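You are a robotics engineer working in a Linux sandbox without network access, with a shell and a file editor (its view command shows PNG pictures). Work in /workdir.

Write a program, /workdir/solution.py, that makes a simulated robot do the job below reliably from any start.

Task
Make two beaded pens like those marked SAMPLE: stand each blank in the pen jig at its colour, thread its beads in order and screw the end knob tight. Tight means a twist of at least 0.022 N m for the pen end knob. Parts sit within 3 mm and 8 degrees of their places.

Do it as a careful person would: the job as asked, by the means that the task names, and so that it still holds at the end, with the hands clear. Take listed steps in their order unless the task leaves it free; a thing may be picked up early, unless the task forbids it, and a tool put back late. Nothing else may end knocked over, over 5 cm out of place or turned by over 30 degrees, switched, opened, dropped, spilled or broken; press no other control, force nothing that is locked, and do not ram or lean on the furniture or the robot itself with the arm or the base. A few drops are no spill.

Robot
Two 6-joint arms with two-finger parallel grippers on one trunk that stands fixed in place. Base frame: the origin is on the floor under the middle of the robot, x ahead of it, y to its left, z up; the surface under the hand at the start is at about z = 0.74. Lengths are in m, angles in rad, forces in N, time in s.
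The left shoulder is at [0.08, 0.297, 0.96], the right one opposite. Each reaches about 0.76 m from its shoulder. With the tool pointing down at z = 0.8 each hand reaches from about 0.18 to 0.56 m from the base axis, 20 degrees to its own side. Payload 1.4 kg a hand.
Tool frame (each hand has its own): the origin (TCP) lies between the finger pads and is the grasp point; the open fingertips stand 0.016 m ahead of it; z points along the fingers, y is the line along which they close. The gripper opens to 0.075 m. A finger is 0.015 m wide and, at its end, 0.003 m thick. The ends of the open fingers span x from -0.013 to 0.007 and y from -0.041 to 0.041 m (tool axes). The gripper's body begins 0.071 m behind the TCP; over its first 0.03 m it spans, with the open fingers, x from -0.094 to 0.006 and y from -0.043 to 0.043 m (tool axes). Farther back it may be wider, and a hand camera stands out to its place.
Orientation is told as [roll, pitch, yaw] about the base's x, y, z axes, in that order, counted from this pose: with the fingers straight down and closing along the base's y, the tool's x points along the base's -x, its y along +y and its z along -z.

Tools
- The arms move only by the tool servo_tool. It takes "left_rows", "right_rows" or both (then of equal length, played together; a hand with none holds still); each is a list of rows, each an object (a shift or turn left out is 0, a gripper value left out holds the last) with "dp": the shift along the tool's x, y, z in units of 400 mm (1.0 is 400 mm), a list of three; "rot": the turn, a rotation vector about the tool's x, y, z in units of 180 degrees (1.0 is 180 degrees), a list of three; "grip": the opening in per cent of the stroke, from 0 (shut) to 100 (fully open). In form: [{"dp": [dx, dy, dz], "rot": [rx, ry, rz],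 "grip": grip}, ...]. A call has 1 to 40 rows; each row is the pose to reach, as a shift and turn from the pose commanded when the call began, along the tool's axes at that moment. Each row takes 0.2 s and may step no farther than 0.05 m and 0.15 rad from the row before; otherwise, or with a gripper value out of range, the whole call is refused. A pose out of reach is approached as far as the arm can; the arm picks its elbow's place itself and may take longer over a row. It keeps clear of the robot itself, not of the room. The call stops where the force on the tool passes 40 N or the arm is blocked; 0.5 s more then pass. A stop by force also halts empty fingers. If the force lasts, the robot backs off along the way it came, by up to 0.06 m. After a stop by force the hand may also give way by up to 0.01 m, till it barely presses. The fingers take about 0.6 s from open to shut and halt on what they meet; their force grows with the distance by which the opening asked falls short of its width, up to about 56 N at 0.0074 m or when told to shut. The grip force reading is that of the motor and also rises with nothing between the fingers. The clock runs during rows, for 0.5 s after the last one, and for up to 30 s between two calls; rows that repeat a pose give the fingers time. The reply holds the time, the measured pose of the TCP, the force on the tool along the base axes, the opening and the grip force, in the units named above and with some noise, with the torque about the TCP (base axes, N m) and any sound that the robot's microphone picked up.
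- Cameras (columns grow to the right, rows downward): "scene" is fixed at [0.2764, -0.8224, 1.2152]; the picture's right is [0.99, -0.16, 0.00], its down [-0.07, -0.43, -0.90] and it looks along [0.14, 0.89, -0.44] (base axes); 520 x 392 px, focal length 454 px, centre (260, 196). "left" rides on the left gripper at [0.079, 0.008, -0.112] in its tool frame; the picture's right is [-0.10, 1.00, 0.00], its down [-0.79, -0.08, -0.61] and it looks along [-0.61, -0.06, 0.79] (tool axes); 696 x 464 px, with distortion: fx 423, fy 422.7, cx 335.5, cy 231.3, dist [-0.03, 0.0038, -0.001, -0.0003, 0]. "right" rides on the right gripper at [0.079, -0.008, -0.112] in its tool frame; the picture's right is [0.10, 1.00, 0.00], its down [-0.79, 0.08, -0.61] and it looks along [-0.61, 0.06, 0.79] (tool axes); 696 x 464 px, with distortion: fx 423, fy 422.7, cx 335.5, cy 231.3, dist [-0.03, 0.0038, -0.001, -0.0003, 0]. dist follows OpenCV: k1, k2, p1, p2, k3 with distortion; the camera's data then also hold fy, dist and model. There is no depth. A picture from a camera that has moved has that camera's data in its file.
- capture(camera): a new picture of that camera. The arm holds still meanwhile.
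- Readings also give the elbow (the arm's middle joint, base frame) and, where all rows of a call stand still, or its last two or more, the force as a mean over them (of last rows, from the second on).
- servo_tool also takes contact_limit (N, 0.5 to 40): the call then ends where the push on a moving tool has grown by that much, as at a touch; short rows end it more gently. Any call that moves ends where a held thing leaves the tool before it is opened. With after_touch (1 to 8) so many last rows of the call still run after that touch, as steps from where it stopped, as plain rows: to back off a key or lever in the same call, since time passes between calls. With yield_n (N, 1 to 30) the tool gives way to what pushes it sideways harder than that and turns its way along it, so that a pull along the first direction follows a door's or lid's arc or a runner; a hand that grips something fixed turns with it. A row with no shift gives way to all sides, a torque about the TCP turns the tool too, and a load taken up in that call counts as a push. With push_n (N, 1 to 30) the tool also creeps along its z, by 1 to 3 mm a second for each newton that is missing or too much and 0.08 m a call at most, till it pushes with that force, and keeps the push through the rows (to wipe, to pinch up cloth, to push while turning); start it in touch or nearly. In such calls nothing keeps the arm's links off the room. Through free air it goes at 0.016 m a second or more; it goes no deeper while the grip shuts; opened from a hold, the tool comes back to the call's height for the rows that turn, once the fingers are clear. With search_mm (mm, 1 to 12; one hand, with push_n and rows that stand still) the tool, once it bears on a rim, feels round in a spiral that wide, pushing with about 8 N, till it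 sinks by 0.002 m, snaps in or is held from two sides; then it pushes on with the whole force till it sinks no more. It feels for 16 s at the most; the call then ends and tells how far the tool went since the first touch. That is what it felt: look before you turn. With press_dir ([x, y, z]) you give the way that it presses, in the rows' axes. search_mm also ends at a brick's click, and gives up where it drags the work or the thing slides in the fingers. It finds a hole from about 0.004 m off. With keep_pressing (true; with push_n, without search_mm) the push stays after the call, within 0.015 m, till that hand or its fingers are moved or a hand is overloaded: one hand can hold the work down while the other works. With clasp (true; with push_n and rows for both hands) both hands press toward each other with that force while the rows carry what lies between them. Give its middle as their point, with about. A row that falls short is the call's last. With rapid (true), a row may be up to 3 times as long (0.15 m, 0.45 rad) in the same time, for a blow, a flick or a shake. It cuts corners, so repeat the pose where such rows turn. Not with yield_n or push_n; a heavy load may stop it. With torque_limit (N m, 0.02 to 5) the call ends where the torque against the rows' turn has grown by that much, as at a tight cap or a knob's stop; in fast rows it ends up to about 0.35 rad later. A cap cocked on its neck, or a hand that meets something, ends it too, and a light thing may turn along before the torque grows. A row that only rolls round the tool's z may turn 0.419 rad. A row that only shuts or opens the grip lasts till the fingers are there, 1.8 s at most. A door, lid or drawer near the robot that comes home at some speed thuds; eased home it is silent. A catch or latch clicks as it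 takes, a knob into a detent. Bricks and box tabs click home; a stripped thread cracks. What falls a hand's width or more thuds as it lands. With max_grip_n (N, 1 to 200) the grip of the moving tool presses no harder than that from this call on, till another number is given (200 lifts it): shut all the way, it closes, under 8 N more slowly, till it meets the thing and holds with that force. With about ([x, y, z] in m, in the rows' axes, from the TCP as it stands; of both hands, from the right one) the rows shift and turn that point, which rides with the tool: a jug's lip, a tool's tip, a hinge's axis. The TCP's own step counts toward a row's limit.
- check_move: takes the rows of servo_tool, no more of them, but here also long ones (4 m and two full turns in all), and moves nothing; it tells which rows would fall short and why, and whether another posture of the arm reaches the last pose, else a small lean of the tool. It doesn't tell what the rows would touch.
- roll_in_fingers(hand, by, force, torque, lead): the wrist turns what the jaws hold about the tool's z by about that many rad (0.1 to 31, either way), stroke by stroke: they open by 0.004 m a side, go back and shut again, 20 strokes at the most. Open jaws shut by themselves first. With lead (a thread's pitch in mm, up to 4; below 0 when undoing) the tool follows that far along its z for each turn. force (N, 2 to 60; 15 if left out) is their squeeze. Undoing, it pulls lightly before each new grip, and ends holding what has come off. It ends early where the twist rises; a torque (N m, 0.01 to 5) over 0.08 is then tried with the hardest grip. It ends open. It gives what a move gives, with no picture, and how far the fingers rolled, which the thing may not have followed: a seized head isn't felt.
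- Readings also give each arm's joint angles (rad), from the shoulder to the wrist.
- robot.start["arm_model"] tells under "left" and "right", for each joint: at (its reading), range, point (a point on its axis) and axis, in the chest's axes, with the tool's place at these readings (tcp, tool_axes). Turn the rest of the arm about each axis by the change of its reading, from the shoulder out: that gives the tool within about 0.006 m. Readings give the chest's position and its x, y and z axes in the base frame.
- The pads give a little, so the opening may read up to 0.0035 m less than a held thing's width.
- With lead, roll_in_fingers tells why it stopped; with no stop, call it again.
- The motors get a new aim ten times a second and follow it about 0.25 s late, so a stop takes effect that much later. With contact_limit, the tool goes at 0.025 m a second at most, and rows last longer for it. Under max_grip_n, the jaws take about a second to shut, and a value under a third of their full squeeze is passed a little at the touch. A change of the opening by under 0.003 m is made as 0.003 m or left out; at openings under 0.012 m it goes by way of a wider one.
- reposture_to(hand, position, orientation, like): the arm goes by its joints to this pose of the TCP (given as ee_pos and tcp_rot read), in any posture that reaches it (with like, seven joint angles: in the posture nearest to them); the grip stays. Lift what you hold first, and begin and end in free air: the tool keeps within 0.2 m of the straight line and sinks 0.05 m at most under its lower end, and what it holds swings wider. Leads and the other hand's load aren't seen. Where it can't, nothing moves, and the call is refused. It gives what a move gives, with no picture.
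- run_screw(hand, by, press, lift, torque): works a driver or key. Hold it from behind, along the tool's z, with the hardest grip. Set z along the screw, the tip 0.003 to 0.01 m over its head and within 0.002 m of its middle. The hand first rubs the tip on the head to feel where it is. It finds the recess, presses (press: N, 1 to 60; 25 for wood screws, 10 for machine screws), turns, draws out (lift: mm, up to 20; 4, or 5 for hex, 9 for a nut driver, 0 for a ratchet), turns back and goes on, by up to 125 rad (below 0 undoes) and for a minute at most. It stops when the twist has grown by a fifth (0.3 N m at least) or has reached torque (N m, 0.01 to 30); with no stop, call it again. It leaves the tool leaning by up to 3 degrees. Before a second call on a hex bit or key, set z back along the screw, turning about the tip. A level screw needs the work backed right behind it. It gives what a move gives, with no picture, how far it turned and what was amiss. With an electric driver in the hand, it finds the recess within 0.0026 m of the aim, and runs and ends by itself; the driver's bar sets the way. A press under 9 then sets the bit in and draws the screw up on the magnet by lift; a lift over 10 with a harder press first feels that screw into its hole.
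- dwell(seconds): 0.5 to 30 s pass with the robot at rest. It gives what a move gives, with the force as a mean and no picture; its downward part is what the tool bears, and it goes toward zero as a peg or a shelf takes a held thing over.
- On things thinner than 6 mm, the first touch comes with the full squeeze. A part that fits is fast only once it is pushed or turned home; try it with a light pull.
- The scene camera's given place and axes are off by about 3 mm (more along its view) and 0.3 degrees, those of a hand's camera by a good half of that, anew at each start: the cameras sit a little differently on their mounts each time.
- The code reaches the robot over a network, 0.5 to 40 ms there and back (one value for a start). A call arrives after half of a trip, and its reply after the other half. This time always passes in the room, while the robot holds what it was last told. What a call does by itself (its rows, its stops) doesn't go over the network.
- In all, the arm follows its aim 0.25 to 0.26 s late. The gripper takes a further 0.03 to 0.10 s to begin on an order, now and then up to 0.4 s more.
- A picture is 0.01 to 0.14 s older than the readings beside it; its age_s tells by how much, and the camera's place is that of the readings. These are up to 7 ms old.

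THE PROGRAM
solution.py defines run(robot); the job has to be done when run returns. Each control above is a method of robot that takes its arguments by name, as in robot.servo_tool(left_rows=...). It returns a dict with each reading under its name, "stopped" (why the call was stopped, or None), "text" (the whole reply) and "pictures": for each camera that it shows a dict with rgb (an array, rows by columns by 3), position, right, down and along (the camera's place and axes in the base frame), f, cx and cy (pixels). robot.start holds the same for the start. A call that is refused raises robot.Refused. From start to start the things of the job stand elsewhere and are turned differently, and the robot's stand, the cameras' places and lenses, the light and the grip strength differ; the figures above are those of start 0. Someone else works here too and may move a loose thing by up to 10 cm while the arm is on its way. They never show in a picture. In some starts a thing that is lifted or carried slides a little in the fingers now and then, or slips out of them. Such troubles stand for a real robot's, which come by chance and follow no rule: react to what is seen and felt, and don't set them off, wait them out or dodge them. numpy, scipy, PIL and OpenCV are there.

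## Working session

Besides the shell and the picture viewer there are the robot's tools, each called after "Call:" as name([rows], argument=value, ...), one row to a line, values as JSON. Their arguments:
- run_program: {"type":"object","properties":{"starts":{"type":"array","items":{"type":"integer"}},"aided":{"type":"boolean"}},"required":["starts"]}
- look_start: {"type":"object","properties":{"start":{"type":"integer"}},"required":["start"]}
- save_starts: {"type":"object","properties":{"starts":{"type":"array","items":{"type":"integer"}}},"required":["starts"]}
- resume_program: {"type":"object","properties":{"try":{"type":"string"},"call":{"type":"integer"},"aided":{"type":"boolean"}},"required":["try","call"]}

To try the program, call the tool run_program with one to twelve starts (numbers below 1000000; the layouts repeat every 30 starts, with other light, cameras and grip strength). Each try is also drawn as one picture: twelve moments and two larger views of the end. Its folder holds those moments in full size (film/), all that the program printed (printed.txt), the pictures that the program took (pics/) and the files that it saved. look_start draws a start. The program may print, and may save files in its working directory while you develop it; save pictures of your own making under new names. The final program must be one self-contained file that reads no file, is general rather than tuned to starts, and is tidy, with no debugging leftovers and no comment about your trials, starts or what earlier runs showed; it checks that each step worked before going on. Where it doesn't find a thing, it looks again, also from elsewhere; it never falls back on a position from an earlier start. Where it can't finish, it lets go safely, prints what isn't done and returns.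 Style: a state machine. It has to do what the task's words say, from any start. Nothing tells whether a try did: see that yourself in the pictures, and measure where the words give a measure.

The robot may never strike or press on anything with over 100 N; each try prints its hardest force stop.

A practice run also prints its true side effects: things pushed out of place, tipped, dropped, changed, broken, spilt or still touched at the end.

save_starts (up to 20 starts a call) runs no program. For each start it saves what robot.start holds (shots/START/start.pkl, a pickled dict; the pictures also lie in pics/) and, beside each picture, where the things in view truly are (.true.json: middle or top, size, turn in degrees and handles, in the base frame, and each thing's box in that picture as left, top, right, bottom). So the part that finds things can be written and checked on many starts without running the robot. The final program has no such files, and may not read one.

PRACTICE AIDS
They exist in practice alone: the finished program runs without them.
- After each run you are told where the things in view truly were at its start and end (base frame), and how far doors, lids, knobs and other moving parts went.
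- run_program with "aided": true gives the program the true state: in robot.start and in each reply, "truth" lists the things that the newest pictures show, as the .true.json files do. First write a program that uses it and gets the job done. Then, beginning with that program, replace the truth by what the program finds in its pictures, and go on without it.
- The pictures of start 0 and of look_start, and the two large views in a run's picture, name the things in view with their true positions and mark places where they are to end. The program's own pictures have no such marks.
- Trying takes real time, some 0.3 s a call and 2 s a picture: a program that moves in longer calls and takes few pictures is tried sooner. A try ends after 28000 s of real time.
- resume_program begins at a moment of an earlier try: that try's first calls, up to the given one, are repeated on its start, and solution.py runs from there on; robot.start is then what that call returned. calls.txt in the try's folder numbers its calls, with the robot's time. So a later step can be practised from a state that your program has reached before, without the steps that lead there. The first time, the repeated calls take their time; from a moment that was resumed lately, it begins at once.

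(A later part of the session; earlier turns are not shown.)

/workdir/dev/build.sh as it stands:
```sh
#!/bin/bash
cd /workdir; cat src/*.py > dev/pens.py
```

```bash
cd /workdir && cat src/40_calib.py; grep -n "def fit_upright" -A22 dev/pens.py; grep -n "^RINGS\|^def stub" -A6 dev/pens.py; grep -n "def tour" -A40 dev/pens.py
```

```text
# ---------------------------------------------------------------- self-calibration

# Survey poses of the left hand, mirrored for the right: x, y, z, yaw, pitch, roll (degrees).
SURVEY = [(0.27, 0.37, 0.92, 10, -22, 0), (0.41, 0.40, 0.93, 15, -8, 0), (0.485, 0.36, 0.995, -10, 12, 8),
          (0.38, 0.42, 0.95, -40, 5, -12), (0.45, 0.24, 0.99, -60, 27, -8), (0.525, 0.19, 1.015, -20, 28, 0),
          (0.45, 0.15, 1.02, -15, 35, 12), (0.41, 0.10, 0.97, 5, 0, -14), (0.34, 0.10, 0.91, -30, -12, 0),
          (0.24, 0.12, 0.91, -20, -18, 5), (0.31, 0.12, 0.86, -30, 25, 10), (0.35, 0.20, 0.88, -75, 20, 0),
          (0.36, 0.17, 0.95, -15, 48, -10), (0.29, 0.29, 0.90, 20, 12, 10)]
ARM_SPREAD = np.r_[np.array([0.45, 0.4, 0.4, 2.5, 1.5, 3.0]) * DEG, [1.0 * MM] * 3]    # joint offsets and shift


def sample(image, pixels):
    """Bilinear values of a float image at an array of pixel positions."""
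    shape = pixels.shape[:-1]
    grid = pixels.reshape(-1, shape[-1], 2).astype(np.float32)
    parts = [cv2.remap(image, grid[i:i + 30000], None, cv2.INTER_LINEAR, borderMode=cv2.BORDER_REPLICATE)
             for i in range(0, len(grid), 30000)]
    return np.concatenate(parts).reshape(shape + image.shape[2:])


def fit_gain(hand, views):
    colours = [colour for colour in (view.table_colour() for view in views) if colour is not None]
    hand.gain = 100 / np.median(colours, 0)


def fit_mount(hand, views):
    """Shift the camera on its mount till the model's fingertips cover those in its pictures."""
    grey = np.mean([np.log(v.rgb.mean(2) + 10) for v in views], 0).astype(np.float32)
    grey = cv2.GaussianBlur(grey, (0, 0), 0.8)
    view = views[0]
    (_, back, front, thick), (z1, back1, front1, thick1) = FINGER_SECTIONS[:2]
    edges = [((back1, 0, z1), (back, 0, FINGER_TIP), 14), ((back, 0, FINGER_TIP), (front, 0, FINGER_TIP), 8),
             ((front, 0, FINGER_TIP), (front, thick, FINGER_TIP), 8),
             ((front, thick, FINGER_TIP), (front1, thick1, z1), 16)]
    tool, gap = view.tools[hand.name]
    points, normals = [], []
    for sign, (a, b, count) in itertools.product((-1, 1), edges):
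        line = (np.linspace(a, b, count + 2)[1:-1] + [0, gap / 2, 0]) * [1, sign, 1]
        along = unit(np.diff(view.project(tool.apply(line[[0, -1]])), axis=0)[0])
        points.append(tool.apply(line))
        normals += [sign * np.array([along[1], -along[0]])] * count
    points, normals = np.vstack(points), np.array(normals)
    best = np.zeros(3)
    for step, reach in ((0.5 * MM, 10), (0.12 * MM, 5)):
        shifts = best + step * np.array(list(itertools.product(range(-reach, reach + 1), repeat=3)))
        pixels = view.project(points - (shifts @ tool.R.T)[:, None])
        contrast = sample(grey, pixels + normals) - sample(grey, pixels - normals)
        best = shifts[np.argmax(np.tanh(contrast / 0.6).mean(1) - 0.002 * (norm(shifts) / MM) ** 2 / 4)]
    hand.mount = hand.mount.shifted(best)


def match_views(views):
    """Pairs of sight lines that show the same feature: first view, second view, and both directions."""
    sift = cv2.SIFT_create(700, contrastThreshold=0.02, enable_precise_upscale=True)
    features = []
    for view in views:
        free = np.uint8(~view.cover(10))
        points, codes = sift.detectAndCompute(cv2.cvtColor(view.rgb, cv2.COLOR_RGB2GRAY), free)
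        keep = [i for i, point in enumerate(points) if point.size < 14]
        features.append((view.sight([points[i].pt for i in keep]), np.sqrt(codes[keep] / codes[keep].sum(1)[:, None]))
                        if len(keep) > 10 else None)
    pairs = []
    for i, j in itertools.combinations([k for k, f in enumerate(features) if f], 2):
        likeness = features[i][1] @ features[j][1].T
        best = likeness.argmax(1)
        second, first = np.sqrt(np.maximum(2 - 2 * np.partition(likeness, -2, axis=1)[:, -2:], 0)).T
        good = np.flatnonzero((first < 0.75 * second) & (first < 0.4) & (likeness.argmax(0)[best] == np.arange(len(best))))
        good = good[np.argsort(first[good])][:60]
        pairs += [(i, j, *features[i][0][k], *features[j][0][best[k]]) for k in good]
    pairs = np.array(pairs).reshape(-1, 8)
    return pairs[:, 0].astype(int), pairs[:, 1].astype(int), pairs[:, 2:5], pairs[:, 5:]


def fit_offsets(hands, views):
    """Find the joints' zero offsets that make all sight lines to common features meet.

    Returns the share of the matches that the fit explains and their number."""
    i, j, sight_i, sight_j = match_views(views)
    owner = [[hand.name for hand in hands].index(view.name) for view in views]
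    wobble = np.array([0.08, 0.04, 0.04, 0.06, 0.06, 0.08]) * DEG
    spread = np.r_[ARM_SPREAD, ARM_SPREAD, np.tile(wobble, len(views))]
    x = np.zeros(len(spread))
    for tolerance in np.r_[np.geomspace(0.08, 0.0015, 18), [0.0015] * 4]:
        places, axes, moves = [], [], np.zeros((len(views), 6, len(x)))
        anchors = []
        for hand, own in zip(hands, (x[:9], x[9:18])):
            # The readings of an arm are nearly true at the spot of the table that lies ahead of its shoulder.
            spot = Pose(np.array([0.48, 0.3 * hand.side, TABLE]), FINGERS_DOWN)
            hand.offsets = own[:6].copy()
            tool, points, joints = hand.chain(hand.true_joints(hand.solve(spot)))
            hand.shift = spot.p - tool.p + own[6:]
            anchors.append(np.c_[-np.cross(joints, tool.p - points).T, np.eye(3)])
        for n, (view, k) in enumerate(zip(views, owner)):
            own = slice(18 + 6 * n, 24 + 6 * n)
            tool, points, joints = hands[k].chain(hands[k].true_joints(*view.arms[view.name][:2]) + x[own])
            camera = tool @ hands[k].mount
            places.append(camera.p + hands[k].shift)
            axes.append(camera.R)
            moves[n, :, own] = moves[n, :, 9 * k:9 * k + 6] = np.vstack([joints.T, np.cross(joints, camera.p - points).T])
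            moves[n, 3:, 9 * k:9 * k + 9] += anchors[k]
        places, axes = np.array(places), np.array(axes)
        a, b = np.einsum('nij,nj->ni', axes[i], sight_i), np.einsum('nij,nj->ni', axes[j], sight_j)
        base = places[j] - places[i]
        normal = np.cross(a, b)
        range_a = (np.cross(base, b) * normal).sum(1) / (norm(normal) ** 2 + 1e-9)
        range_b = (np.cross(base, a) * normal).sum(1) / (norm(normal) ** 2 + 1e-9)
        size = np.hypot(norm(np.cross(base, a)), norm(np.cross(base, b))) + 1e-6
        miss = (base * normal).sum(1) / size
        sound = (np.minimum(range_a, range_b) > 0.06) & (places[i, 2] + range_a * a[:, 2] > TABLE - 0.02 - 3 * tolerance)
        weight = sound / (1 + (miss / tolerance) ** 2) / tolerance
        flat = miss[:, None] / size[:, None]
        by_base = normal - flat * (2 * base - a * (a * base).sum(1)[:, None] - b * (b * base).sum(1)[:, None])
        by_i = np.c_[np.cross(a, np.cross(b, base) + flat * base * (a * base).sum(1)[:, None]), -by_base]
        by_j = np.c_[np.cross(b, np.cross(base, a) + flat * base * (b * base).sum(1)[:, None]), by_base]
        rows = (np.einsum('nk,nkm->nm', by_i, moves[i]) + np.einsum('nk,nkm->nm', by_j, moves[j])) * (weight / size)[:, None]
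        x -= np.linalg.solve(0.3 * rows.T @ rows + np.diag(spread ** -2), 0.3 * rows.T @ (weight * miss) + x / spread ** 2)
    for view in views:
        view.place(hands)
    explained = sound & (abs(miss) < 0.003)
    return explained.mean(), explained.sum()


def calibrate(hands, views):
    for hand in hands:
        fit_mount(hand, [view for view in views if view.name == hand.name])
    share, count = fit_offsets(hands, views)
    if share < 0.18 or count < 250:
        raise Setback('the pictures do not fit together')
    for hand in hands:
        fit_gain(hand, [view for view in views if view.name == hand.name])
    for view in views:
        view.place(hands)


1283:def fit_upright(kind, point, views, solids=(), reach=0.006, turns=(0,)):
1284-    """Fit an upright thing whose height is known."""
1285-    patches = patches_of(kind, point, views, solids, margin=reach + 0.008)
1286-    if not patches:
1287-        return Fit(Pose(point, np.eye(3)), 0.0, 0.0, 0.0)
1288-    return fit_pose(patches, scatter(point, reach, reach / 3, turns), np.diag([reach / 3, reach / 3, MM]),
1289-                    (0, 0, 0.06 * (len(turns) > 1)), lambda p, R: 0.02 * ((p[:, 2] - point[2]) / MM) ** 2)
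1290-
1291-
1292-class Scene:
1293-    """The jig, the samples, the loose things and how far each pen has got."""
1294-
1295-    def __init__(self):
1296-        self.holes = {}         # the mouth of each colour's hole in the jig
1297-        self.samples = {}       # the origin of each colour's sample pen
1298-        self.fixtures = []
1299-        self.holder = []
1300-        self.boards = []
1301-        self.clutter = []
1302-        self.parts = []
1303-        self.pens = {}          # what is threaded on each blank that stands in the jig
1304-
1305-    def on_axis(self, name, z):
966:RINGS = {name: Kind(f'{name} ring', colour, lathe((14, 0)), bores=())
967-         for name, colour in (('pink', Colour(328, 44, 0.08)), ('teal', TEAL))}
968-HOLDER = Kind('blank holder', WOOD, block((120, 60, 40), 0), bores=())
969-BOARD = Kind('bead board', Colour(36, 24, 0.16), block((180, 95, 12), 0), bores=())
970-
971-
972-def rod_piece(low, high, cut=(-1, 1)):
--
1273:def stub(blank):
1274-    """What shows of a standing blank's barrel, about the blank's own origin."""
1275-    return Kind(blank.name, blank.colour, lathe((6, 0), (6, 35)), bores=(), cut=(-1,))
1276-
1277-
1278-def scatter(point, reach, step, turns=(0,)):
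1279-    offsets = np.arange(-reach, reach + step / 2, step)
2598:    def tour(self):
2599-        """Pictures from both hands along the survey poses, turned a little differently each round."""
2600-        rig = self.rig
2601-        if self.tours:
2602-            for hand in rig.hands:
2603-                self.park(hand)
2604-        turn = (0, 6, -6)[self.tours % 3]
2605-        self.tours += 1
2606-
2607-        def stop(hand, index):
2608-            x, y, z, yaw, pitch, roll = SURVEY[(index + 7 * (hand is rig.right)) % len(SURVEY)]
2609-            return hand.solve(Pose(np.array([x, y * hand.side, z]),
2610-                                   attitude(*np.radians([(yaw + turn) * hand.side, pitch, roll * hand.side]))))
2611-
2612-        views = []
2613-        rig.move_together({rig.left: stop(rig.left, 0)}, {rig.left: FULL_GAP})
2614-        for index in range(len(SURVEY)):
2615-            if rig.move_together({hand: stop(hand, index) for hand in rig.hands}, dict.fromkeys(rig.hands, FULL_GAP)):
2616-                raise Setback('a hand was stopped while looking round')
2617-            views += [rig.look(hand.name) for hand in rig.hands]
2618-        return views
2619-
2620-    def look_at(self, point, slopes, ranges, count=2, views=()):
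2621-        """Pictures of a point from different sides, at these slopes (degrees) and ranges; the first of each is best."""
2622-        rig = self.rig
2623-        views = list(views)
2624-
2625-        def merit(sight, reach):
2626-            apart = min([angle_between(sight, point - view.camera.p) for view in views] + [1.2])
2627-            return apart - 4 * reach - 0.8 * abs(math.asin(-sight[2]) - slopes[0] * DEG) if apart > 0.25 else None
2628-
2629-        for hand in sorted(rig.hands, key=lambda hand: -hand.side * point[1]):
2630-            self.park(rig.other(hand))
2631-            self.withdraw(hand)
2632-            while len(views) < count:
2633-                posts = rig.viewpoints(hand, point, self.scene.space(), merit, ranges, np.radians(slopes))
2634-                if not any(self.visit(hand, posts)):
2635-                    break
2636-                views.append(rig.look(hand.name))
2637-            if len(views) == count:
2638-                break
```

```bash
cd /workdir && cat dev/tfix.py; cat dev/tsurvey.py | head -50; cat dev/base.py | head -60; cat dev/pc.py; cat tmp/q9.py
```

```text
from ov import *
import pens, data
def sets():
    for f in data.surveys(): yield str(data.num(f)),data.load(f)[1]
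    for d in sorted(glob.glob('/workdir/runs/0[2-9]*/events.pkl')):
        if len(sys.argv)>1 and sys.argv[1] not in d: continue
        for c,st,name,b,r in events(d[:-11]):
            if name in('find_fixtures','find_loose'):
                (s,vs),k=loads(b)
                yield d.split('/')[-2]+':'+str(c),vs
                if name=='find_loose': break
if __name__=='__main__':
  f=pens.fit_upright;log=[]
  def g(kind,*a,**k):
    r=f(kind,*a,**k);log.append(f'{kind.name[0]}{kind.name[5]} {r.quality:.2f}');return r
  pens.fit_upright=g
  for tag,vs in sets():
    log.clear();sc=Scene()
    try: sc.find_fixtures(vs);t=np.array(list(sc.holes.values()))[:,:2].ravel()*1e3
    except Setback as e: t=e
    print(tag,log,t)
import sys;sys.path.insert(0,'/workdir/dev')
from ov import *
S=pickle.load(open('/workdir/tmp/surveys.pkl','rb'));part,of=int(sys.argv[1]),int(sys.argv[2]);only=sys.argv[3:]
for run,c,b in S[part::of]:
    tag=f"{run.split('/')[-1][1:]}:{c}"
    if only and not any(o in tag for o in only): continue
    (s,views),k=loads(b);tr=[];t0=time.time()
    for v in views[::-1]:
        for t in v.truth:
            if all(n!=t['name'] or norm(np.array(p)-t['centre'])>.008 for n,p,_ in tr): tr.append((t['name'],np.array(t['centre']),t['tilt']))
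    tr=[t for t in tr if ('bead' in t[0] and 'board' not in t[0] or 'knob' in t[0]) and t[1][2]<.78]
    s.find_loose(views);parts=[p for p in s.parts if not p.kind.blank];msg=[]
    for n,p,t in tr:
        m=[q for q in parts if norm(q.pose.p-p)<.012]
        if not m: msg.append(f'MISS {n} {np.round(p*1e3).astype(int).tolist()} T{t}')
        elif m[0].kind.name not in n: msg.append(f'{n} as {m[0].kind.name} q{m[0].quality:.2f}')
        elif m[0].quality<.9: msg.append(f'weak {n} q{m[0].quality:.2f}')
    ph=[q for q in parts if all(norm(q.pose.p-p)>.012 for n,p,t in tr)]
    print(tag,'%.0fs'%(time.time()-t0),'; '.join(msg),'| phantoms',' '.join(f'{q.kind.name.split()[0]}{q.quality:.2f}' for q in ph),flush=True)
    rgb_of.cache_clear();RGB.clear()
import numpy as np
from scipy.spatial.transform import Rotation as Ro
DOWN=np.diag([-1.,1.,-1.])
def rv(v): return Ro.from_rotvec(v).as_matrix()
def logR(R): return Ro.from_matrix(R).as_rotvec()
def Rz(a): return rv([0,0,a])
def Ry(a): return rv([0,a,0])
def Rx(a): return rv([a,0,0])
def ori(yaw,pitch,roll=0.): return Rz(yaw)@Ry(-pitch)@Rx(roll)@DOWN
SIDE={'left':1,'right':-1}
LO=np.array([-2.58309,-1.53589,0.03491,-1.53589,0.03491,-2.05949]);HI=np.array([3.01942,2.05949,3.05433,1.53589,3.10669,2.05949])
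def chain(h):
    s=SIDE[h]
    P=np.array([[.06,.3*s,.9191],[.08,.3*s,.96],[.08,.3*s,1.224],[.02,.3*s,1.469],[.02,.3*s,1.543],[.02,.3*s,1.543]])
    A=np.array([[0,0,-s],[0,1,0],[0,1,0],[0,1,0],[-s,0,0],[0,1,0]],float)
    return P,A,np.array([.064,.1337*s,1.543]),np.array([[1,0,0],[0,0,-s],[0,s,0]],float)
def fk(h,q,frames=False):
    P,A,t,R0=chain(h);R=np.eye(3);o=np.zeros(3);pts=[];ax=[]
    for i in range(6):
        pts.append(R@P[i]+o);ax.append(R@A[i])
        r=rv(A[i]*q[i]);o=R@(P[i]-r@P[i])+o;R=R@r
    if frames: return R@t+o,R@R0,np.array(pts),np.array(ax)
    return R@t+o,R@R0
def ik(h,p,R):
    s=SIDE[h];W=p-R@np.array([.044,0,.1663])-np.array([.06,.3*s,.96])
    az=np.arctan2(W[1],W[0]);Rl=Rz(-az)@R;z=Rl[:,2]
    q5=np.arccos(np.clip(-s*z[1],-1,1));phi=np.arctan2(z[0],z[2])
    if phi<-1: phi+=2*np.pi
    r=np.hypot(W[0],W[1])-.02-.074*np.sin(phi);hh=W[2]-.074*np.cos(phi)
    a,b=.264,np.hypot(.06,.245);d=np.hypot(r,hh)
    c=(d*d-a*a-b*b)/(2*a*b)
    if abs(c)>1: return None
    e=np.arccos(c);q2=np.arctan2(r,hh)-np.arctan2(b*np.sin(e),a+b*np.cos(e));q3=e+np.arctan2(.06,.245)
    M=(Ry(phi)@Rx(-s*q5)).T@Rl@chain(h)[3].T
    return np.array([-s*az,q2,q3,phi-q2-q3,q5,np.arctan2(M[0,2],M[0,0])])
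def margin(h,p,R):
    q=ik(h,p,R)
    if q is None: return -1
    return min((q-LO).min(),(HI-q).min(),q[2]-0.245)
def pose(r,h): return np.array(r[h+'_ee_pos']),Ro.from_euler('xyz',r[h+'_tcp_rot']).as_matrix()@DOWN
def joints(r,h): return np.array(r[h+'_joint angles'])[[0,1,3,4,5,6]]
class Arm:
    def __init__(s,robot,h):
        s.robot=robot;s.h=h;s.r=robot.start;s.p,s.R=pose(s.r,h)
    def rows(s,p,R,step=0.035,turn=0.12,grip=None,n=None,hold=0):
        dp=s.R.T@(p-s.p);dr=logR(s.R.T@R)
        n=n or max(1,int(np.ceil(max(np.linalg.norm(dp)/step,np.linalg.norm(dr)/turn))))
        rows=[{'dp':list(dp*k/n/.4),'rot':list(dr*k/n/np.pi)} for k in list(range(1,n+1))+[n]*hold]
        if grip is not None:
            for r in rows:r['grip']=grip
        return rows
    def go(s,p,R=None,step=0.035,turn=0.12,grip=None,n=None,hold=0,**kw):
        R=s.R if R is None else R;p=np.array(p,float)
        s.r=s.robot.servo_tool(**{s.h+'_rows':s.rows(p,R,step,turn,grip,n,hold)},**kw)
        s.p,s.R=p,R
        if s.r['stopped']: print('STOP',s.r['stopped'])
        return s.r
    def err(s):
        p,R=pose(s.r,s.h);return (p-s.p)*1000,np.degrees(logR(R@s.R.T))
def jpath(a,qs,**kw):
import sys,cv2,numpy as np,glob,json
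# pc.py run cols x,y,z halfsize calls... crops about a point, untraced run
run=glob.glob(f'/workdir/runs/{sys.argv[1]}*')[0];cols=int(sys.argv[2]);P=np.array(sys.argv[3].split(','),float)/1e3;h=float(sys.argv[4])/1e3;ims=[]
caps=[int(l.split()[0]) for l in open(run+'/calls.txt') if 'capture' in l]
fs=sorted(glob.glob(run+'/pics/*.png'),key=lambda f:int(f.split('/')[-1].split('_')[0]))[3:];F=dict(zip(caps,fs))
for a in sys.argv[5:]:
    lo,hi=(a.split('-')*2)[:2]
    for c in caps:
        if int(lo)<=c<=int(hi):
            j=json.load(open(F[c][:-4]+'.json'));d=P-j['position'];z=d@j['along'];p=np.array([d@j['right'],d@j['down']])/z*j['f']+[j['cx'],j['cy']]
            g=np.stack(np.meshgrid(np.linspace(1,-1,300),np.linspace(1,-1,300)),-1)*h/z*j['f']+p
            im=cv2.remap(cv2.imread(F[c]),g.astype(np.float32),None,cv2.INTER_CUBIC)
            cv2.putText(im,f'{c} {F[c].split("_")[-1][0]}',(4,16),0,.55,(0,255,255),1);ims.append(im)
while len(ims)%cols: ims.append(ims[0]*0)
cv2.imwrite('/workdir/tmp/a.png',np.vstack([np.hstack(ims[i:i+cols]) for i in range(0,len(ims),cols)]))
import glob,json,numpy as np,sys
run=glob.glob(f'/workdir/runs/{sys.argv[1]}*')[0]
caps=[int(l.split()[0]) for l in open(run+'/calls.txt') if 'capture' in l]
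fs=sorted(glob.glob(run+'/pics/*.png'),key=lambda f:int(f.split('/')[-1].split('_')[0]))[3:];print(len(caps),len(fs))
for P in sys.argv[2:]:
    P=np.array(P.split(','),float)/1e3;o=[]
    for c,f in zip(caps,fs):
        j=json.load(open(f[:-4]+'.json'));d=P-j['position'];z=d@j['along']
        if 0<z<.26 and np.hypot(d@j['right'],d@j['down'])<.025: o.append(c)
    print(P,o)
```

```bash
cd /workdir && python dev/pc.py 099_start199 4 496,-105,875 55 1165-1198; ls runs/099_start199/pics | sort -n | grep png | tail -12
```

```text
1071_right.png
1077_right.png
1080_right.png
1083_right.png
1086_right.png
1091_left.png
1104_right.png
1107_right.png
1250_right.png
1253_right.png
1256_right.png
1259_right.png
```

View /workdir/tmp/a.png

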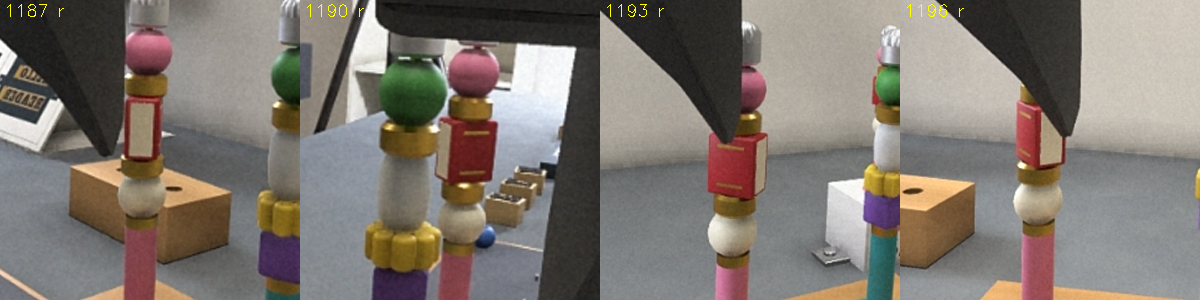

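```bash
cd /workdir && cat dev/go.sh; cat dev/trace_dev.py; cat dev/ov.py | head -70; cat runs/099_start203/pics/003_left.json
```

```text
#!/bin/bash
# go.sh [checkpoint|-] [until-expression]
cd /workdir; sh dev/build.sh
R=None; [ -n "$1" ] && [ "$1" != "-" ] && R="'$(ls /workdir/runs/$1)'"
cat > solution.py <<EOT
import sys;sys.path.insert(0,'/workdir/dev')
import trace_dev
def run(robot):
    trace_dev.main(robot,resume=$R,until=lambda j:${2:-False},quick=${3:-False})
EOT
python -c "import solution"
"""dev only: logging, recording and checkpoints around pens.py"""
import weakref,sys,pickle,io,os,time,traceback,functools,importlib.util,shutil
sys.path.insert(0,'/workdir/dev')
import pens as P
from pens import *
np.set_printoptions(precision=1,suppress=True,linewidth=220)
SING={'k:'+k.name:k for k in BEADS+[KNOB,HOLDER,BOARD]+list(BLANKS.values())+list(RINGS.values())};SING['ball']=BALL
BYID={id(v):k for k,v in SING.items()}
RGB={}
class Pk(pickle.Pickler):
    def persistent_id(s,o):
        if id(o) in BYID: return BYID[id(o)]
        if id(o) in RGB: return ('rgb',RGB[id(o)][0])
        if isinstance(o,Proxy): return 'robot'
@functools.lru_cache(400)
def rgb_of(path): return np.ascontiguousarray(cv2.imread(path)[...,::-1])
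class Un(pickle.Unpickler):
    robot=None
    def persistent_load(s,k):
        if k=='robot': return s.robot
        if isinstance(k,tuple):
            a=rgb_of(k[1]);RGB[id(a)]=(k[1],a);return a
        return SING[k]
def dumps(o): b=io.BytesIO();Pk(b).dump(o);return b.getvalue()
def loads(b,robot=None): u=Un(io.BytesIO(b));u.robot=robot;return u.load()
def events(d):
    f=open(d+'/events.pkl','rb')
    while True:
        try: yield pickle.load(f)
        except EOFError: return
class Proxy:
    def __init__(s,r): s.r=r;s.calls=0;s.start=r.start;s.Refused=r.Refused;s.truth=[];s.time=0
    def __getattr__(s,n):
        def f(**k):
            s.calls+=1;r=getattr(s.r,n)(**k);s.time=r.get('time',s.time)
            if n=='capture': s.truth=r.get('truth') or []
            if r.get('stopped'): print('   STOP',s.calls,r['stopped'][:110])
            for l in r.get('text','').split('\n'):
                if 'sound' in l or 'heard' in l: print('   SOUND',s.calls,l)
                elif l.strip() and not l.startswith(('left_','right_','time','chest')) and n!='capture' and 'allow a turn' not in l and 'every row' not in l and 'stops so far' not in l and 'commanded pose is now' not in l: print('   TEXT',s.calls,l[:400])
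            s.keys=list(r)
            if n=='dwell': print('   dwell',r['left_finger_gap'],r['right_finger_gap'])
            return r
        return f
def near(views,kind,p):
    key='knob' if kind is KNOB else kind.name.split()[0]+' pen' if 'blank' in kind.name else kind.name
    c=[t for v in views for t in getattr(v,'truth',[]) if key in t['name']]
    if not c: return '-'
    t=min(c[::-1],key=lambda t:norm(np.array(t['centre'])-p));c=np.array(t['centre'])-.033*UP*('blank' in kind.name)
    return f"e{(p-c)*1e3} T{t['tilt']}"
def true_skew(sc,name,views):
    h=sc.holes[name];T={}
    for v in views:
        for t in v.truth:
            c=np.array(t['centre'])
            if norm(c[:2]-h[:2])<.016 and .82<c[2]<.925: T[t['name'],round(c[2]/.02+.1) if 'gold' in t['name'] else 0]=c
    P=np.array(sorted(T.values(),key=lambda c:c[2]))
    if len(P)==7:
        d=(P[:,:2]-P[0,:2]-(P[:,2:]-P[0,2])/(P[6,2]-P[0,2])*(P[6,:2]-P[0,:2]))[1:6];k=norm(d).argmax();return f'{k}:{d[k]*1e3}'
def tilt(R): return angle_between(R[:,2],UP)/DEG
def main(robot,resume=None,until=None,start=None,quick=False):
    rb=Proxy(robot);os.makedirs('v',exist_ok=True);os.makedirs('ck',exist_ok=True);ev=open('events.pkl','wb');shutil.copy('/workdir/dev/pens.py','pens_used.py')
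    out=sys.stdout;sys.stdout=open('log.txt','w',buffering=1)
    look=Rig.look
    def mylook(self,name):
        v=look(self,name);v.truth=rb.truth;v.call=rb.calls;p=os.path.abspath(f'v/{rb.calls}.jpg')
        cv2.imwrite(p,v.rgb[...,::-1],[cv2.IMWRITE_JPEG_QUALITY,97,cv2.IMWRITE_JPEG_SAMPLING_FACTOR,cv2.IMWRITE_JPEG_SAMPLING_FACTOR_444]);RGB[id(v.rgb)]=(p,None);weakref.finalize(v.rgb,RGB.pop,id(v.rgb),None);return v
    Rig.look=mylook
    mv=open('moves.txt','w');send=Rig.send
    def mysend(s,paths,gaps=None,**o):
        cut=quick and 'torque_limit' in o
        if cut: paths={h:p[:max(1,int(len(p)*.6))] for h,p in paths.items()}
        r=send(s,paths,gaps,**o) or cut and 'torque' or None
        for h in paths: print(rb.calls,h.name[0],len(paths[h]),'t%.1f'%rb.time,'grip',h.pose.apply(GRIP)*1e3,'lag',(h.pose.apply(GRIP)-h.aim.apply(GRIP))*1e3,'dq',np.round((h.read-h.told)/DEG,2).tolist(),'gap%.1f'%(h.gap*1e3),'F',s.reply[h.name+'_contact_force'],o or '',file=mv,flush=True)
        return r
    Rig.send=mysend
    def rec(owner,name,show):
        f=getattr(owner,name)
        def g(*a,**k):
            b=dumps((a,k));r=None
            try: r=f(*a,**k);return r
            finally:
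                pickle.dump((rb.calls,job.state.value,name,b,dumps(r)),ev);ev.flush()
                try: t=show(r,*a,**k) if r is not None else 'None'
                except Exception as e: t=repr(e)
                if t: print(f'   {rb.calls} {name}',t)
        setattr(owner,name,g)
    rec(P,'register',lambda r,v,h,o:f'{r}')
    rec(P,'follow_held',lambda r,p,h,vs,*a:f'n{len(vs)} q{r.quality:.2f} seen{r.seen:.2f} loc{p.pose.p*1e3} tilt{tilt(r.pose.R):.1f} {near(vs,p.kind,r.pose.p)}')
    rec(P,'follow_loose',lambda r,p,vs,*a:f'd{(r.p-p.pose.p)*1e3} {near(vs,p.kind,r.p)}')
    rec(P,'find_marks',lambda r,m,p,vs,*a,**k:f'{m[0].name} q{r.quality:.2f} seen{r.seen:.2f} d{(r.pose.p-p)*1e3} at{r.pose.p*1e3}'+(f' foot{(job.foot-r.pose.p)*1e3}' if job.held else ''))
    rec(P,'find_tip',lambda r,m,p,vs,*a:f'q{r[1]:.2f} d{(r[0]-p)*1e3} at{r[0]*1e3} foot{(job.foot-r[0])*1e3}')
    rec(P,'find_skews',lambda r,s,n,vs:f'n{len(vs)} '+' '.join(f'{i}:{norm(d)*1e3:.1f}' for i,d in r.items())+f' worst {max(r.values(),key=norm)[:2]*1e3} true {true_skew(s,n,[v for v,_ in vs])}')
    rec(Scene,'shows_part',lambda r,s,n,i,vs:f'{n} {i} {r}')
    rec(Scene,'read_sample',lambda r,s,n,vs:' '.join(k.name for k in r))
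    rec(Scene,'find_loose',None)
    loc=Scene.locate
    rec(Scene,'locate_blank',lambda r,s,g,vs:f'q{r.quality:.2f} {near(vs,r.kind,r.pose.p)}')
    def myloc(s,k,p,vs):
        if len(vs)>5: return loc(s,k,p,vs)
        b=dumps(((s,k,p,vs),{}));r=loc(s,k,p,vs);pickle.dump((rb.calls,job.state.value,'locate',b,dumps(r)),ev)
        print(f'   {rb.calls} locate',k.name,r and f'q{r.quality:.2f} at{r.pose.p*1e3} tilt{tilt(r.pose.R):.0f} {near(vs,k,r.pose.p)}');return r
    Scene.locate=myloc
    gr=Planner.grasps
    def mygr(s,p,n,direct_only=False):
      for g in gr(s,p,n,direct_only):
        if not direct_only:
            def yp(R): return f'{heading(ahead(R))/DEG:.0f}/{math.atan2(R[:,2]@ahead(R),-R[2,2])/DEG:.0f}'
            print('   grasp',g and f'{g.hand.name} {yp(g.pose.R)} g{(g.gap-g.width)*1e3:.0f} z{g.pose.apply(GRIP)[2]*1e3:.0f}>'+('RELAY' if g.delivery is None else yp(g.delivery)))
        yield g
    Planner.grasps=mygr
    st=Rig.settle
    def myst(s,h,g,*a,**k):
        c=rb.calls;r=st(s,h,g,*a,**k);print(f'   {rb.calls} settle n{rb.calls-c} miss{(h.pose.p-g.p)*1e3}'+' RAISED'*(r is not g));return r
    Rig.settle=myst
    gp=Rig.grip
    def mygp(s,h,gap,**k):
        gp(s,h,gap,**k)
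        if gap==0 and (job.state.value!='tighten' or k.get('max_grip_n')==22): print(f'   {rb.calls} grip {h.gap*1e3:.1f} F{s.reply[h.name+"_grip_force"]} z{h.pose.apply(GRIP)[2]*1e3:.1f}')
    Rig.grip=mygp
    if resume:
        job,rb.calls=loads(open(resume,'rb').read(),rb);job.rig.note(robot.start)
    if resume:
        for k,v in dict(searched=False,errands=[],retried=False,misses=0,seated=None,jams={},finished=set(),squeezes=collections.Counter()).items(): job.__dict__.setdefault(k,v)
        for h in job.rig.hands:
            h.__dict__.setdefault('adrift',False)
            if h.told is None: h.told=h.read.copy()
    else: job=Job(rb)
    if start: start(job)
    t0=time.time();log=[]
    while job.state is not State.DONE:
        open(f'ck/{rb.calls}_{job.state.value}.pkl','wb').write(dumps((job,rb.calls)))
        if until and until(job): break
        if job.state is not State.CHOOSE: print(f'== {rb.calls} {job.state.value} {job.step} t{rb.time:.0f} real{time.time()-t0:.0f}',flush=True)
        s=job.state;n=sum(job.setbacks.values());c=rb.calls
        try: job.advance()
        except Exception: traceback.print_exc(file=sys.stdout);break
        if sum(job.setbacks.values())>n: log.append(f'{c}:{s.value}{job.step}')
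    job.report()
    sys.stdout=out
    print(*[l[:150] for l in open('log.txt').read().split('\n') if l and l[0] not in ' =' and not l.startswith(('The ','Not done'))][:8],sep='\n')
    print('SUM calls',rb.calls,'t',int(rb.time),'real',int(time.time()-t0),'pens',{k:len(v) for k,v in job.scene.pens.items()},'tight',job.tight,'setbacks',log)
import sys,glob;sys.path.insert(0,'/workdir/dev')
from trace_dev import *
def rundir(s): return sorted(glob.glob(f'/workdir/runs/{s}*'))[0]
def tile(v,c,shapes,mm=.024,n=300,text=''):
    """crop about c with outlines; shapes: (points,colour)"""
    p=v.project(np.array(c));s=v.scale(np.array(c))*mm
    g=np.stack(np.meshgrid(np.linspace(1,-1,n),np.linspace(1,-1,n)),-1)*s+p
    im=cv2.remap(v.balanced(),g.astype(np.float32),None,cv2.INTER_CUBIC);im=np.uint8(np.clip(255*(np.maximum(im,0)/230)**.75,0,255)).copy()
    for pts,col in shapes:
        q=(1-(v.project(pts)-p)/s)/2*(n-1)
        if len(pts)==1: cv2.drawMarker(im,tuple(np.int32(np.round(q[0])).tolist()),col,cv2.MARKER_CROSS,7)
        else: cv2.polylines(im,[np.int32(np.round(cv2.convexHull(np.float32(q))*16))],True,col,1,cv2.LINE_AA,4)
    cv2.putText(im,f'{getattr(v,"call","")} {text}',(3,13),0,.42,(255,255,0),1);return im
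def fingers(v,name):
    t,g=v.tools[name];return [(t.apply(finger_corners(g,s,0,2)),(0,160,255)) for s in(-1,1)]
def save(ims,cols):
    while len(ims)%cols: ims.append(ims[0]*0)
    cv2.imwrite('/workdir/tmp/a.png',np.vstack([np.hstack(ims[i:i+cols]) for i in range(0,len(ims),cols)])[...,::-1])
def tiles(run,lo,hi,names):
    ims=[]
    for c,st,name,b,r in events(rundir(run)):
        if not lo<=c<=hi or name not in names: continue
        a,k=loads(b);r=loads(r)
        if name=='follow_held':
            part,hand,vs=a[:3]
            for v in vs: ims.append(tile(v,r.pose.p,fingers(v,hand.name)+[(r.pose.apply(part.kind.points),(0,255,0))]+[(r.pose.apply([[0,0,e*part.kind.height/2]]),(0,255,0)) for e in(-1,1)],.05 if part.kind.blank else .024,text=f'held q{r.quality:.2f}'))
        if name=='find_marks':
            for v in a[2]: ims.append(tile(v,r.pose.p,[(r.pose.apply(m.points),(0,255,0)) for m in a[0]],text=f'marks q{r.quality:.2f}'))
        if name=='find_tip':
            for v in a[2]: ims.append(tile(v,r[0],[(m.points+r[0],(0,255,0)) for m in a[0]]+[(a[3],(255,0,255))],text=f'tip q{r[1]:.2f}'))
        if name=='follow_loose' and r:
            v=a[1][-1];ims.append(tile(v,r.p,fingers(v,v.name)+[(r.apply(a[0].kind.points),(0,255,0))],text='loose'))
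        if name=='locate':
            for v in a[3]: ims.append(tile(v,a[2],[(r.pose.apply(r.kind.points),(0,255,0))]+[(r.pose.apply([[0,0,e*r.kind.height/2]]),(255,0,255)) for e in r.kind.bores] if r else [],text=f'{a[1].name} '+(f'q{r.quality:.2f}' if r else '-')))
    return ims
if __name__=='__main__':
    ims=[]
    for spec in sys.argv[3:]:
        run,rng=spec.split(':');lo,hi=(rng.split('-')*2)[:2];ims+=tiles(run,int(lo),int(hi),sys.argv[2].split(','))
    save(ims,int(sys.argv[1]))
{"position": [0.2386, 0.3744, 1.0546], "right": [-0.0837, 0.9959, -0.0351], "down": [0.9561, 0.0902, 0.279], "along": [0.2811, -0.0101, -0.9596], "f": 423.0, "cx": 335.5, "cy": 231.3, "fy": 422.7, "dist": [-0.03, 0.0038, -0.001, -0.0003, 0], "model": "radial", "age_s": 0.053}
```

```bash
cd /workdir && sh dev/go.sh - "j.tours>=2 and j.state.value!='survey' or bool(j.recipes)" && cat solution.py
```

```text
import sys;sys.path.insert(0,'/workdir/dev')
import trace_dev
def run(robot):
    trace_dev.main(robot,resume=None,until=lambda j:j.tours>=2 and j.state.value!='survey' or bool(j.recipes),quick=False)
```

Call:
run_program(starts=[203], aided=true)

```text
start 203: the program ran to its end; ended at 73 s after 90 calls; force stops 0; side effects: none; picture: runs/100_start203/film.png
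truly, at the start (base frame, m): pink pen blank middle [0.681, 0.001, 0.827], turned -63.0 degrees; cream ball bead middle [0.492, -0.388, 0.756], turned -69.0 degrees; gold spacer bead middle [0.463, -0.448, 0.752], turned -69.0 degrees; red book bead middle [0.556, 0.178, 0.746], turned -93.0 degrees; gold spacer bead middle [0.424, -0.205, 0.744], turned 106.0 degrees; pink ball bead middle [0.429, -0.041, 0.748], turned 62.0 degrees; teal pen blank middle [0.654, 0.055, 0.827], turned -63.0 degrees; purple cube bead middle [0.513, 0.059, 0.755], turned 122.0 degrees; yellow daisy bead middle [0.508, -0.431, 0.753], turned -69.0 degrees; white barrel bead middle [0.386, -0.155, 0.75], turned 153.0 degrees; gold spacer bead middle [0.43, -0.362, 0.752], turned -69.0 degrees; green ball bead middle [0.579, -0.048, 0.748], turned 62.0 degrees; pen end knob middle [0.498, 0.167, 0.756], turned -72.0 degrees; pen end knob middle [0.476, 0.085, 0.756], turned 160.0 degrees; letter r block middle [0.453, 0.355, 0.752], turned -85.0 degrees; orange cube bead middle [0.447, -0.405, 0.755], turned -69.0 degrees
truly, at the end (base frame, m): pink pen blank middle [0.681, 0.001, 0.827], turned -63.0 degrees; cream ball bead middle [0.492, -0.388, 0.756], turned -69.0 degrees; gold spacer bead middle [0.463, -0.448, 0.752], turned -69.0 degrees; red book bead middle [0.556, 0.178, 0.746], turned -93.0 degrees; gold spacer bead middle [0.424, -0.205, 0.744], turned 106.0 degrees; pink ball bead middle [0.429, -0.041, 0.748], turned 62.0 degrees; teal pen blank middle [0.654, 0.055, 0.827], turned -63.0 degrees; purple cube bead middle [0.513, 0.059, 0.755], turned 122.0 degrees; yellow daisy bead middle [0.508, -0.431, 0.753], turned -69.0 degrees; white barrel bead middle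 [0.386, -0.155, 0.75], turned 153.0 degrees; gold spacer bead middle [0.43, -0.362, 0.752], turned -69.0 degrees; green ball bead middle [0.579, -0.048, 0.748], turned 62.0 degrees; pen end knob middle [0.498, 0.167, 0.756], turned -72.0 degrees; pen end knob middle [0.476, 0.085, 0.756], turned 160.0 degrees; letter l block middle [0.453, 0.295, 0.752], turned -94.0 degrees; letter f block middle [0.453, 0.235, 0.752], turned -95.0 degrees
survey: the jig or the samples are not seen clearly
survey: the jig or the samples are not seen clearly
SUM calls 90 t 73 real 94 pens {} tight set() setbacks ['0:surveyNone', '43:surveyNone']
```

```bash
cd /workdir && sed -i "s/    rec(Scene,'find_loose',None)/    rec(Scene,'find_loose',None);rec(Scene,'find_fixtures',None)/" dev/trace_dev.py && sh dev/go.sh - "j.tours>=1 and j.state.value!='survey' or bool(j.recipes)"; sed -n '/^class Colour/,/^class Kind/p' dev/pens.py; sed -n '/^class Patch/,/^def track/p' dev/pens.py
```

```text
class Colour:
    """A range of hue (degrees), saturation and brightness (the table has 100)."""
    hue: float
    spread: float
    pale: float
    vivid: float = 2.0
    dark: float = 22.0
    bright: float = 999.0
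    bleaches: bool = False      # in strong light it shows as white

    def likeness(self, hsv):
        off = abs((hsv[..., 0] - self.hue + 180) % 360 - 180)
        terms = [(self.spread - off) / (0.4 * self.spread), (hsv[..., 1] - self.pale) / (0.03 + 0.25 * abs(self.pale)),
                 (self.vivid - hsv[..., 1]) / 0.06, (hsv[..., 2] - self.dark) / (1 + 0.25 * self.dark),
                 (self.bright - hsv[..., 2]) / (0.3 * self.bright)]
        glare = [(hsv[..., 2] - 135) / 30, (0.2 - hsv[..., 1]) / 0.06]
        return np.maximum(np.clip(terms, 0, 1).prod(0), self.bleaches * np.clip(glare, 0, 1).prod(0)).astype(np.float32)


class Contrast:
    """Stands in for the colour of a colourless part in a hand: lighter than the fingers and unlike the wall behind."""

    @staticmethod
    def likeness(hsv):
        fingers, wall = np.percentile(hsv[..., 2], (15, 70)) + 1
        terms = [(hsv[..., 2] / fingers - 1.4) / 0.4, (abs(hsv[..., 2] / wall - 1) - 0.04) / 0.1]
        return cv2.morphologyEx(np.clip(terms, 0, 1).prod(0).astype(np.float32), cv2.MORPH_OPEN, np.ones((5, 5)))


class Slender:
    """Stands in for the colour of an upright rod: brass, and unlike what lies left and right of it, such as wood."""

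    @staticmethod
    def likeness(hsv):
        tone = np.dstack([3 * hsv[..., 1], 2 * np.log(hsv[..., 2] + 12)])
        unlike = norm(tone - ndimage.median_filter(tone, (1, 29, 1), mode='nearest'))
        return BRASS.likeness(hsv) * np.clip((unlike - 0.06) / 0.12, 0, 1).astype(np.float32)


def lathe(*profile):
    """Points of a solid of revolution from pairs of radius and height in mm."""
    turns = np.arange(18) * 20 * DEG
    return np.array([(r * math.cos(a), r * math.sin(a), z) for r, z in profile for a in turns]) * [1.008 * MM, 1.008 * MM, MM]


def block(size, bevel):
    corners = np.array(list(itertools.product((-0.5, 0.5), repeat=3)))
    return np.vstack([corners * (np.array(size) - 2 * bevel * (1 - face)) for face in np.eye(3)]) * MM


@dataclass(eq=False)
class Kind:
class Patch:
    """The piece of a picture where a part is expected, seen head-on, as evidence for that kind of part."""
    RAYS = np.stack([np.cos(np.arange(48) * 7.5 * DEG), np.sin(np.arange(48) * 7.5 * DEG)], 1).astype(np.float32)

    def __init__(self, view, pose, kind, hidden, margin=0.012):
        self.kind, self.middle = kind, kind.middle
        self.points = kind.points - self.middle
        point = pose.apply(self.middle)
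        ahead = unit(point - view.camera.p)
        right = unit(np.cross(ahead, UP + 0.001))
        self.frame = Pose(view.camera.p, np.array([right, np.cross(ahead, right), ahead]).T)
        self.close = view.scale(point) > 1.7 / MM
        self.step = max(0.3 * MM, 0.7 / view.scale(point), norm(self.points).max() / 110)
        self.zoom = norm(point - view.camera.p) / self.step
        self.half = int((norm(self.points).max() + margin) / self.step)
        grid = (np.moveaxis(np.mgrid[:2 * self.half + 1, :2 * self.half + 1][::-1], 0, -1) - self.half) * self.step
        pixels = view.project(point + grid @ self.frame.R[:, :2].T)
        self.rgb = sample(view.balanced(), pixels)
        clear = np.float32(view.inside(pixels, 1) & (sample(np.float32(hidden), pixels) < 0.01))
        inner = blur(cv2.erode(clear, np.ones((3, 3))), 1.0) ** 2
        usual = np.median(self.rgb.max(2)[clear > 0]) if clear.any() else 100
        likeness = kind.colour.likeness(to_hsv(blur(self.rgb, 0.7) * (100 / np.clip(usual, 40, 125))))
        shade = np.log(blur(self.rgb, 1.0) + 12)
        light = shade.mean(2, keepdims=True)
        across, down = slopes(np.dstack([light, 1.5 * (shade - light)]))
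        xx, yy, xy = (across * across).sum(2), (down * down).sum(2), (across * down).sum(2)
        peak = cv2.dilate(xx + yy, np.ones((5, 5))) + 0.012 ** 2
        self.edges = np.dstack([(xx - yy) / peak, 2 * xy / peak, *(3.6 * s for s in slopes(blur(likeness, 1.3)))]) * inner[..., None]
        self.grain = np.dstack([blur(self.edges[..., :2], 1.3), light, clear])
        self.area = np.dstack([blur(likeness * clear, 1.5), clear, light])

    def pixels(self, local):
        return (local[..., :2] / local[..., 2:] * self.zoom + self.half).astype(np.float32)

    def outline(self, centres, axes):
        """For each pose: the middle in the patch, and points and normals around the outline."""
        middle = self.pixels(centres)[:, None]
        corners = self.pixels(centres[:, None] + self.points @ axes.transpose(0, 2, 1)) - middle
        rim = np.take_along_axis(corners, (corners @ self.RAYS.T).argmax(1)[..., None], 1)
        chords = np.roll(rim, -1, 1) - rim
        lengths = norm(chords).astype(float) + 1e-4
        walked = np.cumsum(lengths / lengths.sum(1, keepdims=True))
        wanted = (np.arange(len(rim) * 40) + 0.5) / 40
        k = np.searchsorted(walked, wanted)
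        left = (walked[k] - wanted) * np.repeat(lengths.sum(1), 40)
        along = unit(chords.reshape(-1, 2)[k])
        points = (rim + chords).reshape(-1, 2)[k] - left[:, None] * along
        return middle, points.reshape(-1, 40, 2), (along[:, ::-1] * [1, -1]).reshape(-1, 40, 2)

    def colouring(self, centres):
        """For upright parts at these places: the share of the near side that has their colour, less that beside them."""
        near = -unit(level(self.frame.R[:, 2]))
        radius, height = self.kind.size[:2].mean() / 2, self.kind.height
        face = [0.9 * radius * rot_z(turn) @ near + rise * height * UP
                for turn in np.linspace(-0.8, 0.8, 5) for rise in np.linspace(-0.35, 0.35, 5)]
        beside = [(self.kind.radius + 1.2 * MM) * sign * self.frame.R[:, 0] for sign in (-1, 1)]
        face, beside = (sample(self.area, self.pixels(self.frame.local(centres[:, None] + spots)))[..., 0].mean(1)
                        for spots in (face, beside))
        return face - 0.5 * beside

    @staticmethod
    def across(edges, normal):
        """From 1 where an edge in the picture runs across the normal to -1 where it runs along it."""
        x, y = normal[..., 0], normal[..., 1]
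        return (x * x - y * y) * edges[..., 0] + 2 * x * y * edges[..., 1]

    def ribs(self, centres, axes):
        """How well the picture shows a dome with rough ribs above a smoothly shaded skirt, judged along circles."""
        ring, pole = self.RAYS @ axes[:, :, :2].transpose(0, 2, 1), axes[:, None, :, 2]
        score = 0
        for latitude, drop, weight in ((0.7, 0, 0.25), (0.4, 0, 0.2), (0.15, 0, 0.2), (0, 0.5, 0.2), (0, 2.5, -0.4), (0, 5.5, -0.25)):
            outward = math.cos(latitude) * ring + math.sin(latitude) * pole
            points = centres[:, None] + (0.7 - drop) * MM * pole + 6.9 * MM * outward
            facing = np.maximum(-(outward * unit(points)).sum(2) - 0.25, 0)
            grain = sample(self.grain, self.pixels(points))
            bend = 2 * grain[..., 2] - np.roll(grain[..., 2], 1, 1) - np.roll(grain[..., 2], -1, 1)
            worth = weight * (np.tanh((bend / 0.06) ** 2) - 0.3) - 0.24 * (weight < 0) * self.across(grain, unit(pole[..., :2]))
            score += (worth * grain[..., 3] * facing).sum(1) / (facing.sum(1) + 2)
        return score

    def match(self, positions, rotations):
        """How well the part in each of these poses explains the patch, and how much of its outline is in view."""
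        centres, axes = self.frame.local(positions + rotations @ self.middle), self.frame.R.T @ rotations
        middle, rim, normal = self.outline(centres, axes)
        bore = axes[:, :, 2]
        counts = np.ones(rim.shape[:2])
        for end in self.kind.cut:
            counts *= end * (normal * unit(bore[:, None, :2])).sum(2) < 0.3
        if self.kind.ribbed and self.kind.colour is WHITE:      # where it faces down, bright metal mirrors the table
            counts *= np.clip(0.6 - normal[..., 1], 0.3, 1)
        edges = sample(self.edges, middle + rim)
        contour = self.across(edges, normal) - 0.6 * (normal * edges[..., 2:]).sum(2)
        inside, outside = sample(self.area, middle + 0.65 * rim), sample(self.area, middle + rim + 1.8 * MM / self.step * normal)
        score = ((contour + 0.6 * (inside[..., 0] - outside[..., 0])) * counts).sum(1) / counts.sum(1)
        for end in self.kind.bores:
            mouth = centres + end * self.kind.height / 2 * bore
            facing = np.clip((-end * (bore * unit(mouth)).sum(1) - 0.2) / 0.35, 0, 1)
            ring = self.RAYS[::6] @ axes[:, :, :2].transpose(0, 2, 1)
            hole, land = (sample(self.area, self.pixels(mouth[:, None] + r * ring)) for r in (1.1 * MM, 3.6 * MM))
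            dark = np.tanh((land[..., 2] - hole[..., 2].mean(1, keepdims=True)) / 0.25) * land[..., 1] * hole[..., 1]
            score += 0.5 * facing * (np.sort(dark, 1)[:, :6].mean(1) - 0.25 * hole[..., 1].mean(1))
        if self.kind.ribbed and self.close:
            score += self.ribs(centres, axes)
        return score, (sample(self.area, middle + rim)[..., 1] * counts).sum(1) / counts.sum(1)


@dataclass
class Fit:
    pose: Pose
    score: float        # the match, less the doubt about the pose
    quality: float      # the match of what is in view
    seen: float         # the share of the outline that is in view


def fit_pose(patches, guesses, spread, turn=(0, 0, 0), doubt=None, rounds=9, keep=4):
    """Climb from the best guesses to the pose that the patches show.

    spread maps unit noise to a shift, turn scales the noise about the part's own axes, and
    doubt(positions, rotations) is taken off the match."""
    random = np.random.default_rng(0)

    def judge(positions, rotations):
        score, seen = np.mean([patch.match(positions, rotations) for patch in patches], 0)
        return score - (doubt(positions, rotations) if doubt else 0), score, seen

    positions, rotations = np.array([g.p for g in guesses]), np.array([g.R for g in guesses])
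    best = np.argsort(-judge(positions, rotations)[0])[:keep]
    positions, rotations = positions[best], rotations[best]
    brood = 120 // len(best)
    for size in np.geomspace(1, 0.07, rounds):
        noise = random.normal(size=(len(best), brood, 6)) * size
        noise[:, 0] = 0
        noise[:, 1::3, 3:] = 0
        positions = (positions[:, None] + noise[..., :3] @ np.transpose(spread)).reshape(-1, 3)
        rotations = np.repeat(rotations, brood, 0) @ Rotation.from_rotvec(noise[..., 3:].reshape(-1, 3) * turn).as_matrix()
        worth, score, seen = judge(positions, rotations)
        best = worth.reshape(-1, brood).argmax(1) + brood * np.arange(len(best))
        positions, rotations = positions[best], rotations[best]
    k = worth[best].argmax()
    return Fit(Pose(positions[k], rotations[k]), worth[best[k]], score[best[k]] / max(seen[best[k]], 0.35), seen[best[k]])


def forgiving(patches, fit):
    """The same fit, judged with each picture allowed to be a little off."""
    offsets = np.array([(u, v, 0) for u in np.linspace(-2, 2, 9) for v in np.linspace(-2, 2, 9)])
    gains = []
    for patch in patches:
        score = patch.match(fit.pose.p + MM * offsets @ patch.frame.R.T, np.tile(fit.pose.R, (len(offsets), 1, 1)))[0]
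        gains.append((score - 0.02 * norm(offsets) ** 2).max() - score[len(offsets) // 2])
    return Fit(fit.pose, fit.score + np.mean(gains), fit.quality + np.mean(gains) / max(fit.seen, 0.35), fit.seen)


def loose_match(patches, pose):
    """How well a part that is turned like this explains the pictures, wherever near its place each of them shows it."""
    offsets = np.array([(u, v, 0) for u in np.linspace(-6, 6, 25) for v in np.linspace(-6, 6, 25)]) * MM
    return np.mean([patch.match(pose.p + offsets @ patch.frame.R.T, np.tile(pose.R, (len(offsets), 1, 1)))[0].max()
                    for patch in patches])


def track(patches, prior, reach, turn=(0, 0, 0), trust=0.25, free=np.eye(3)):
```

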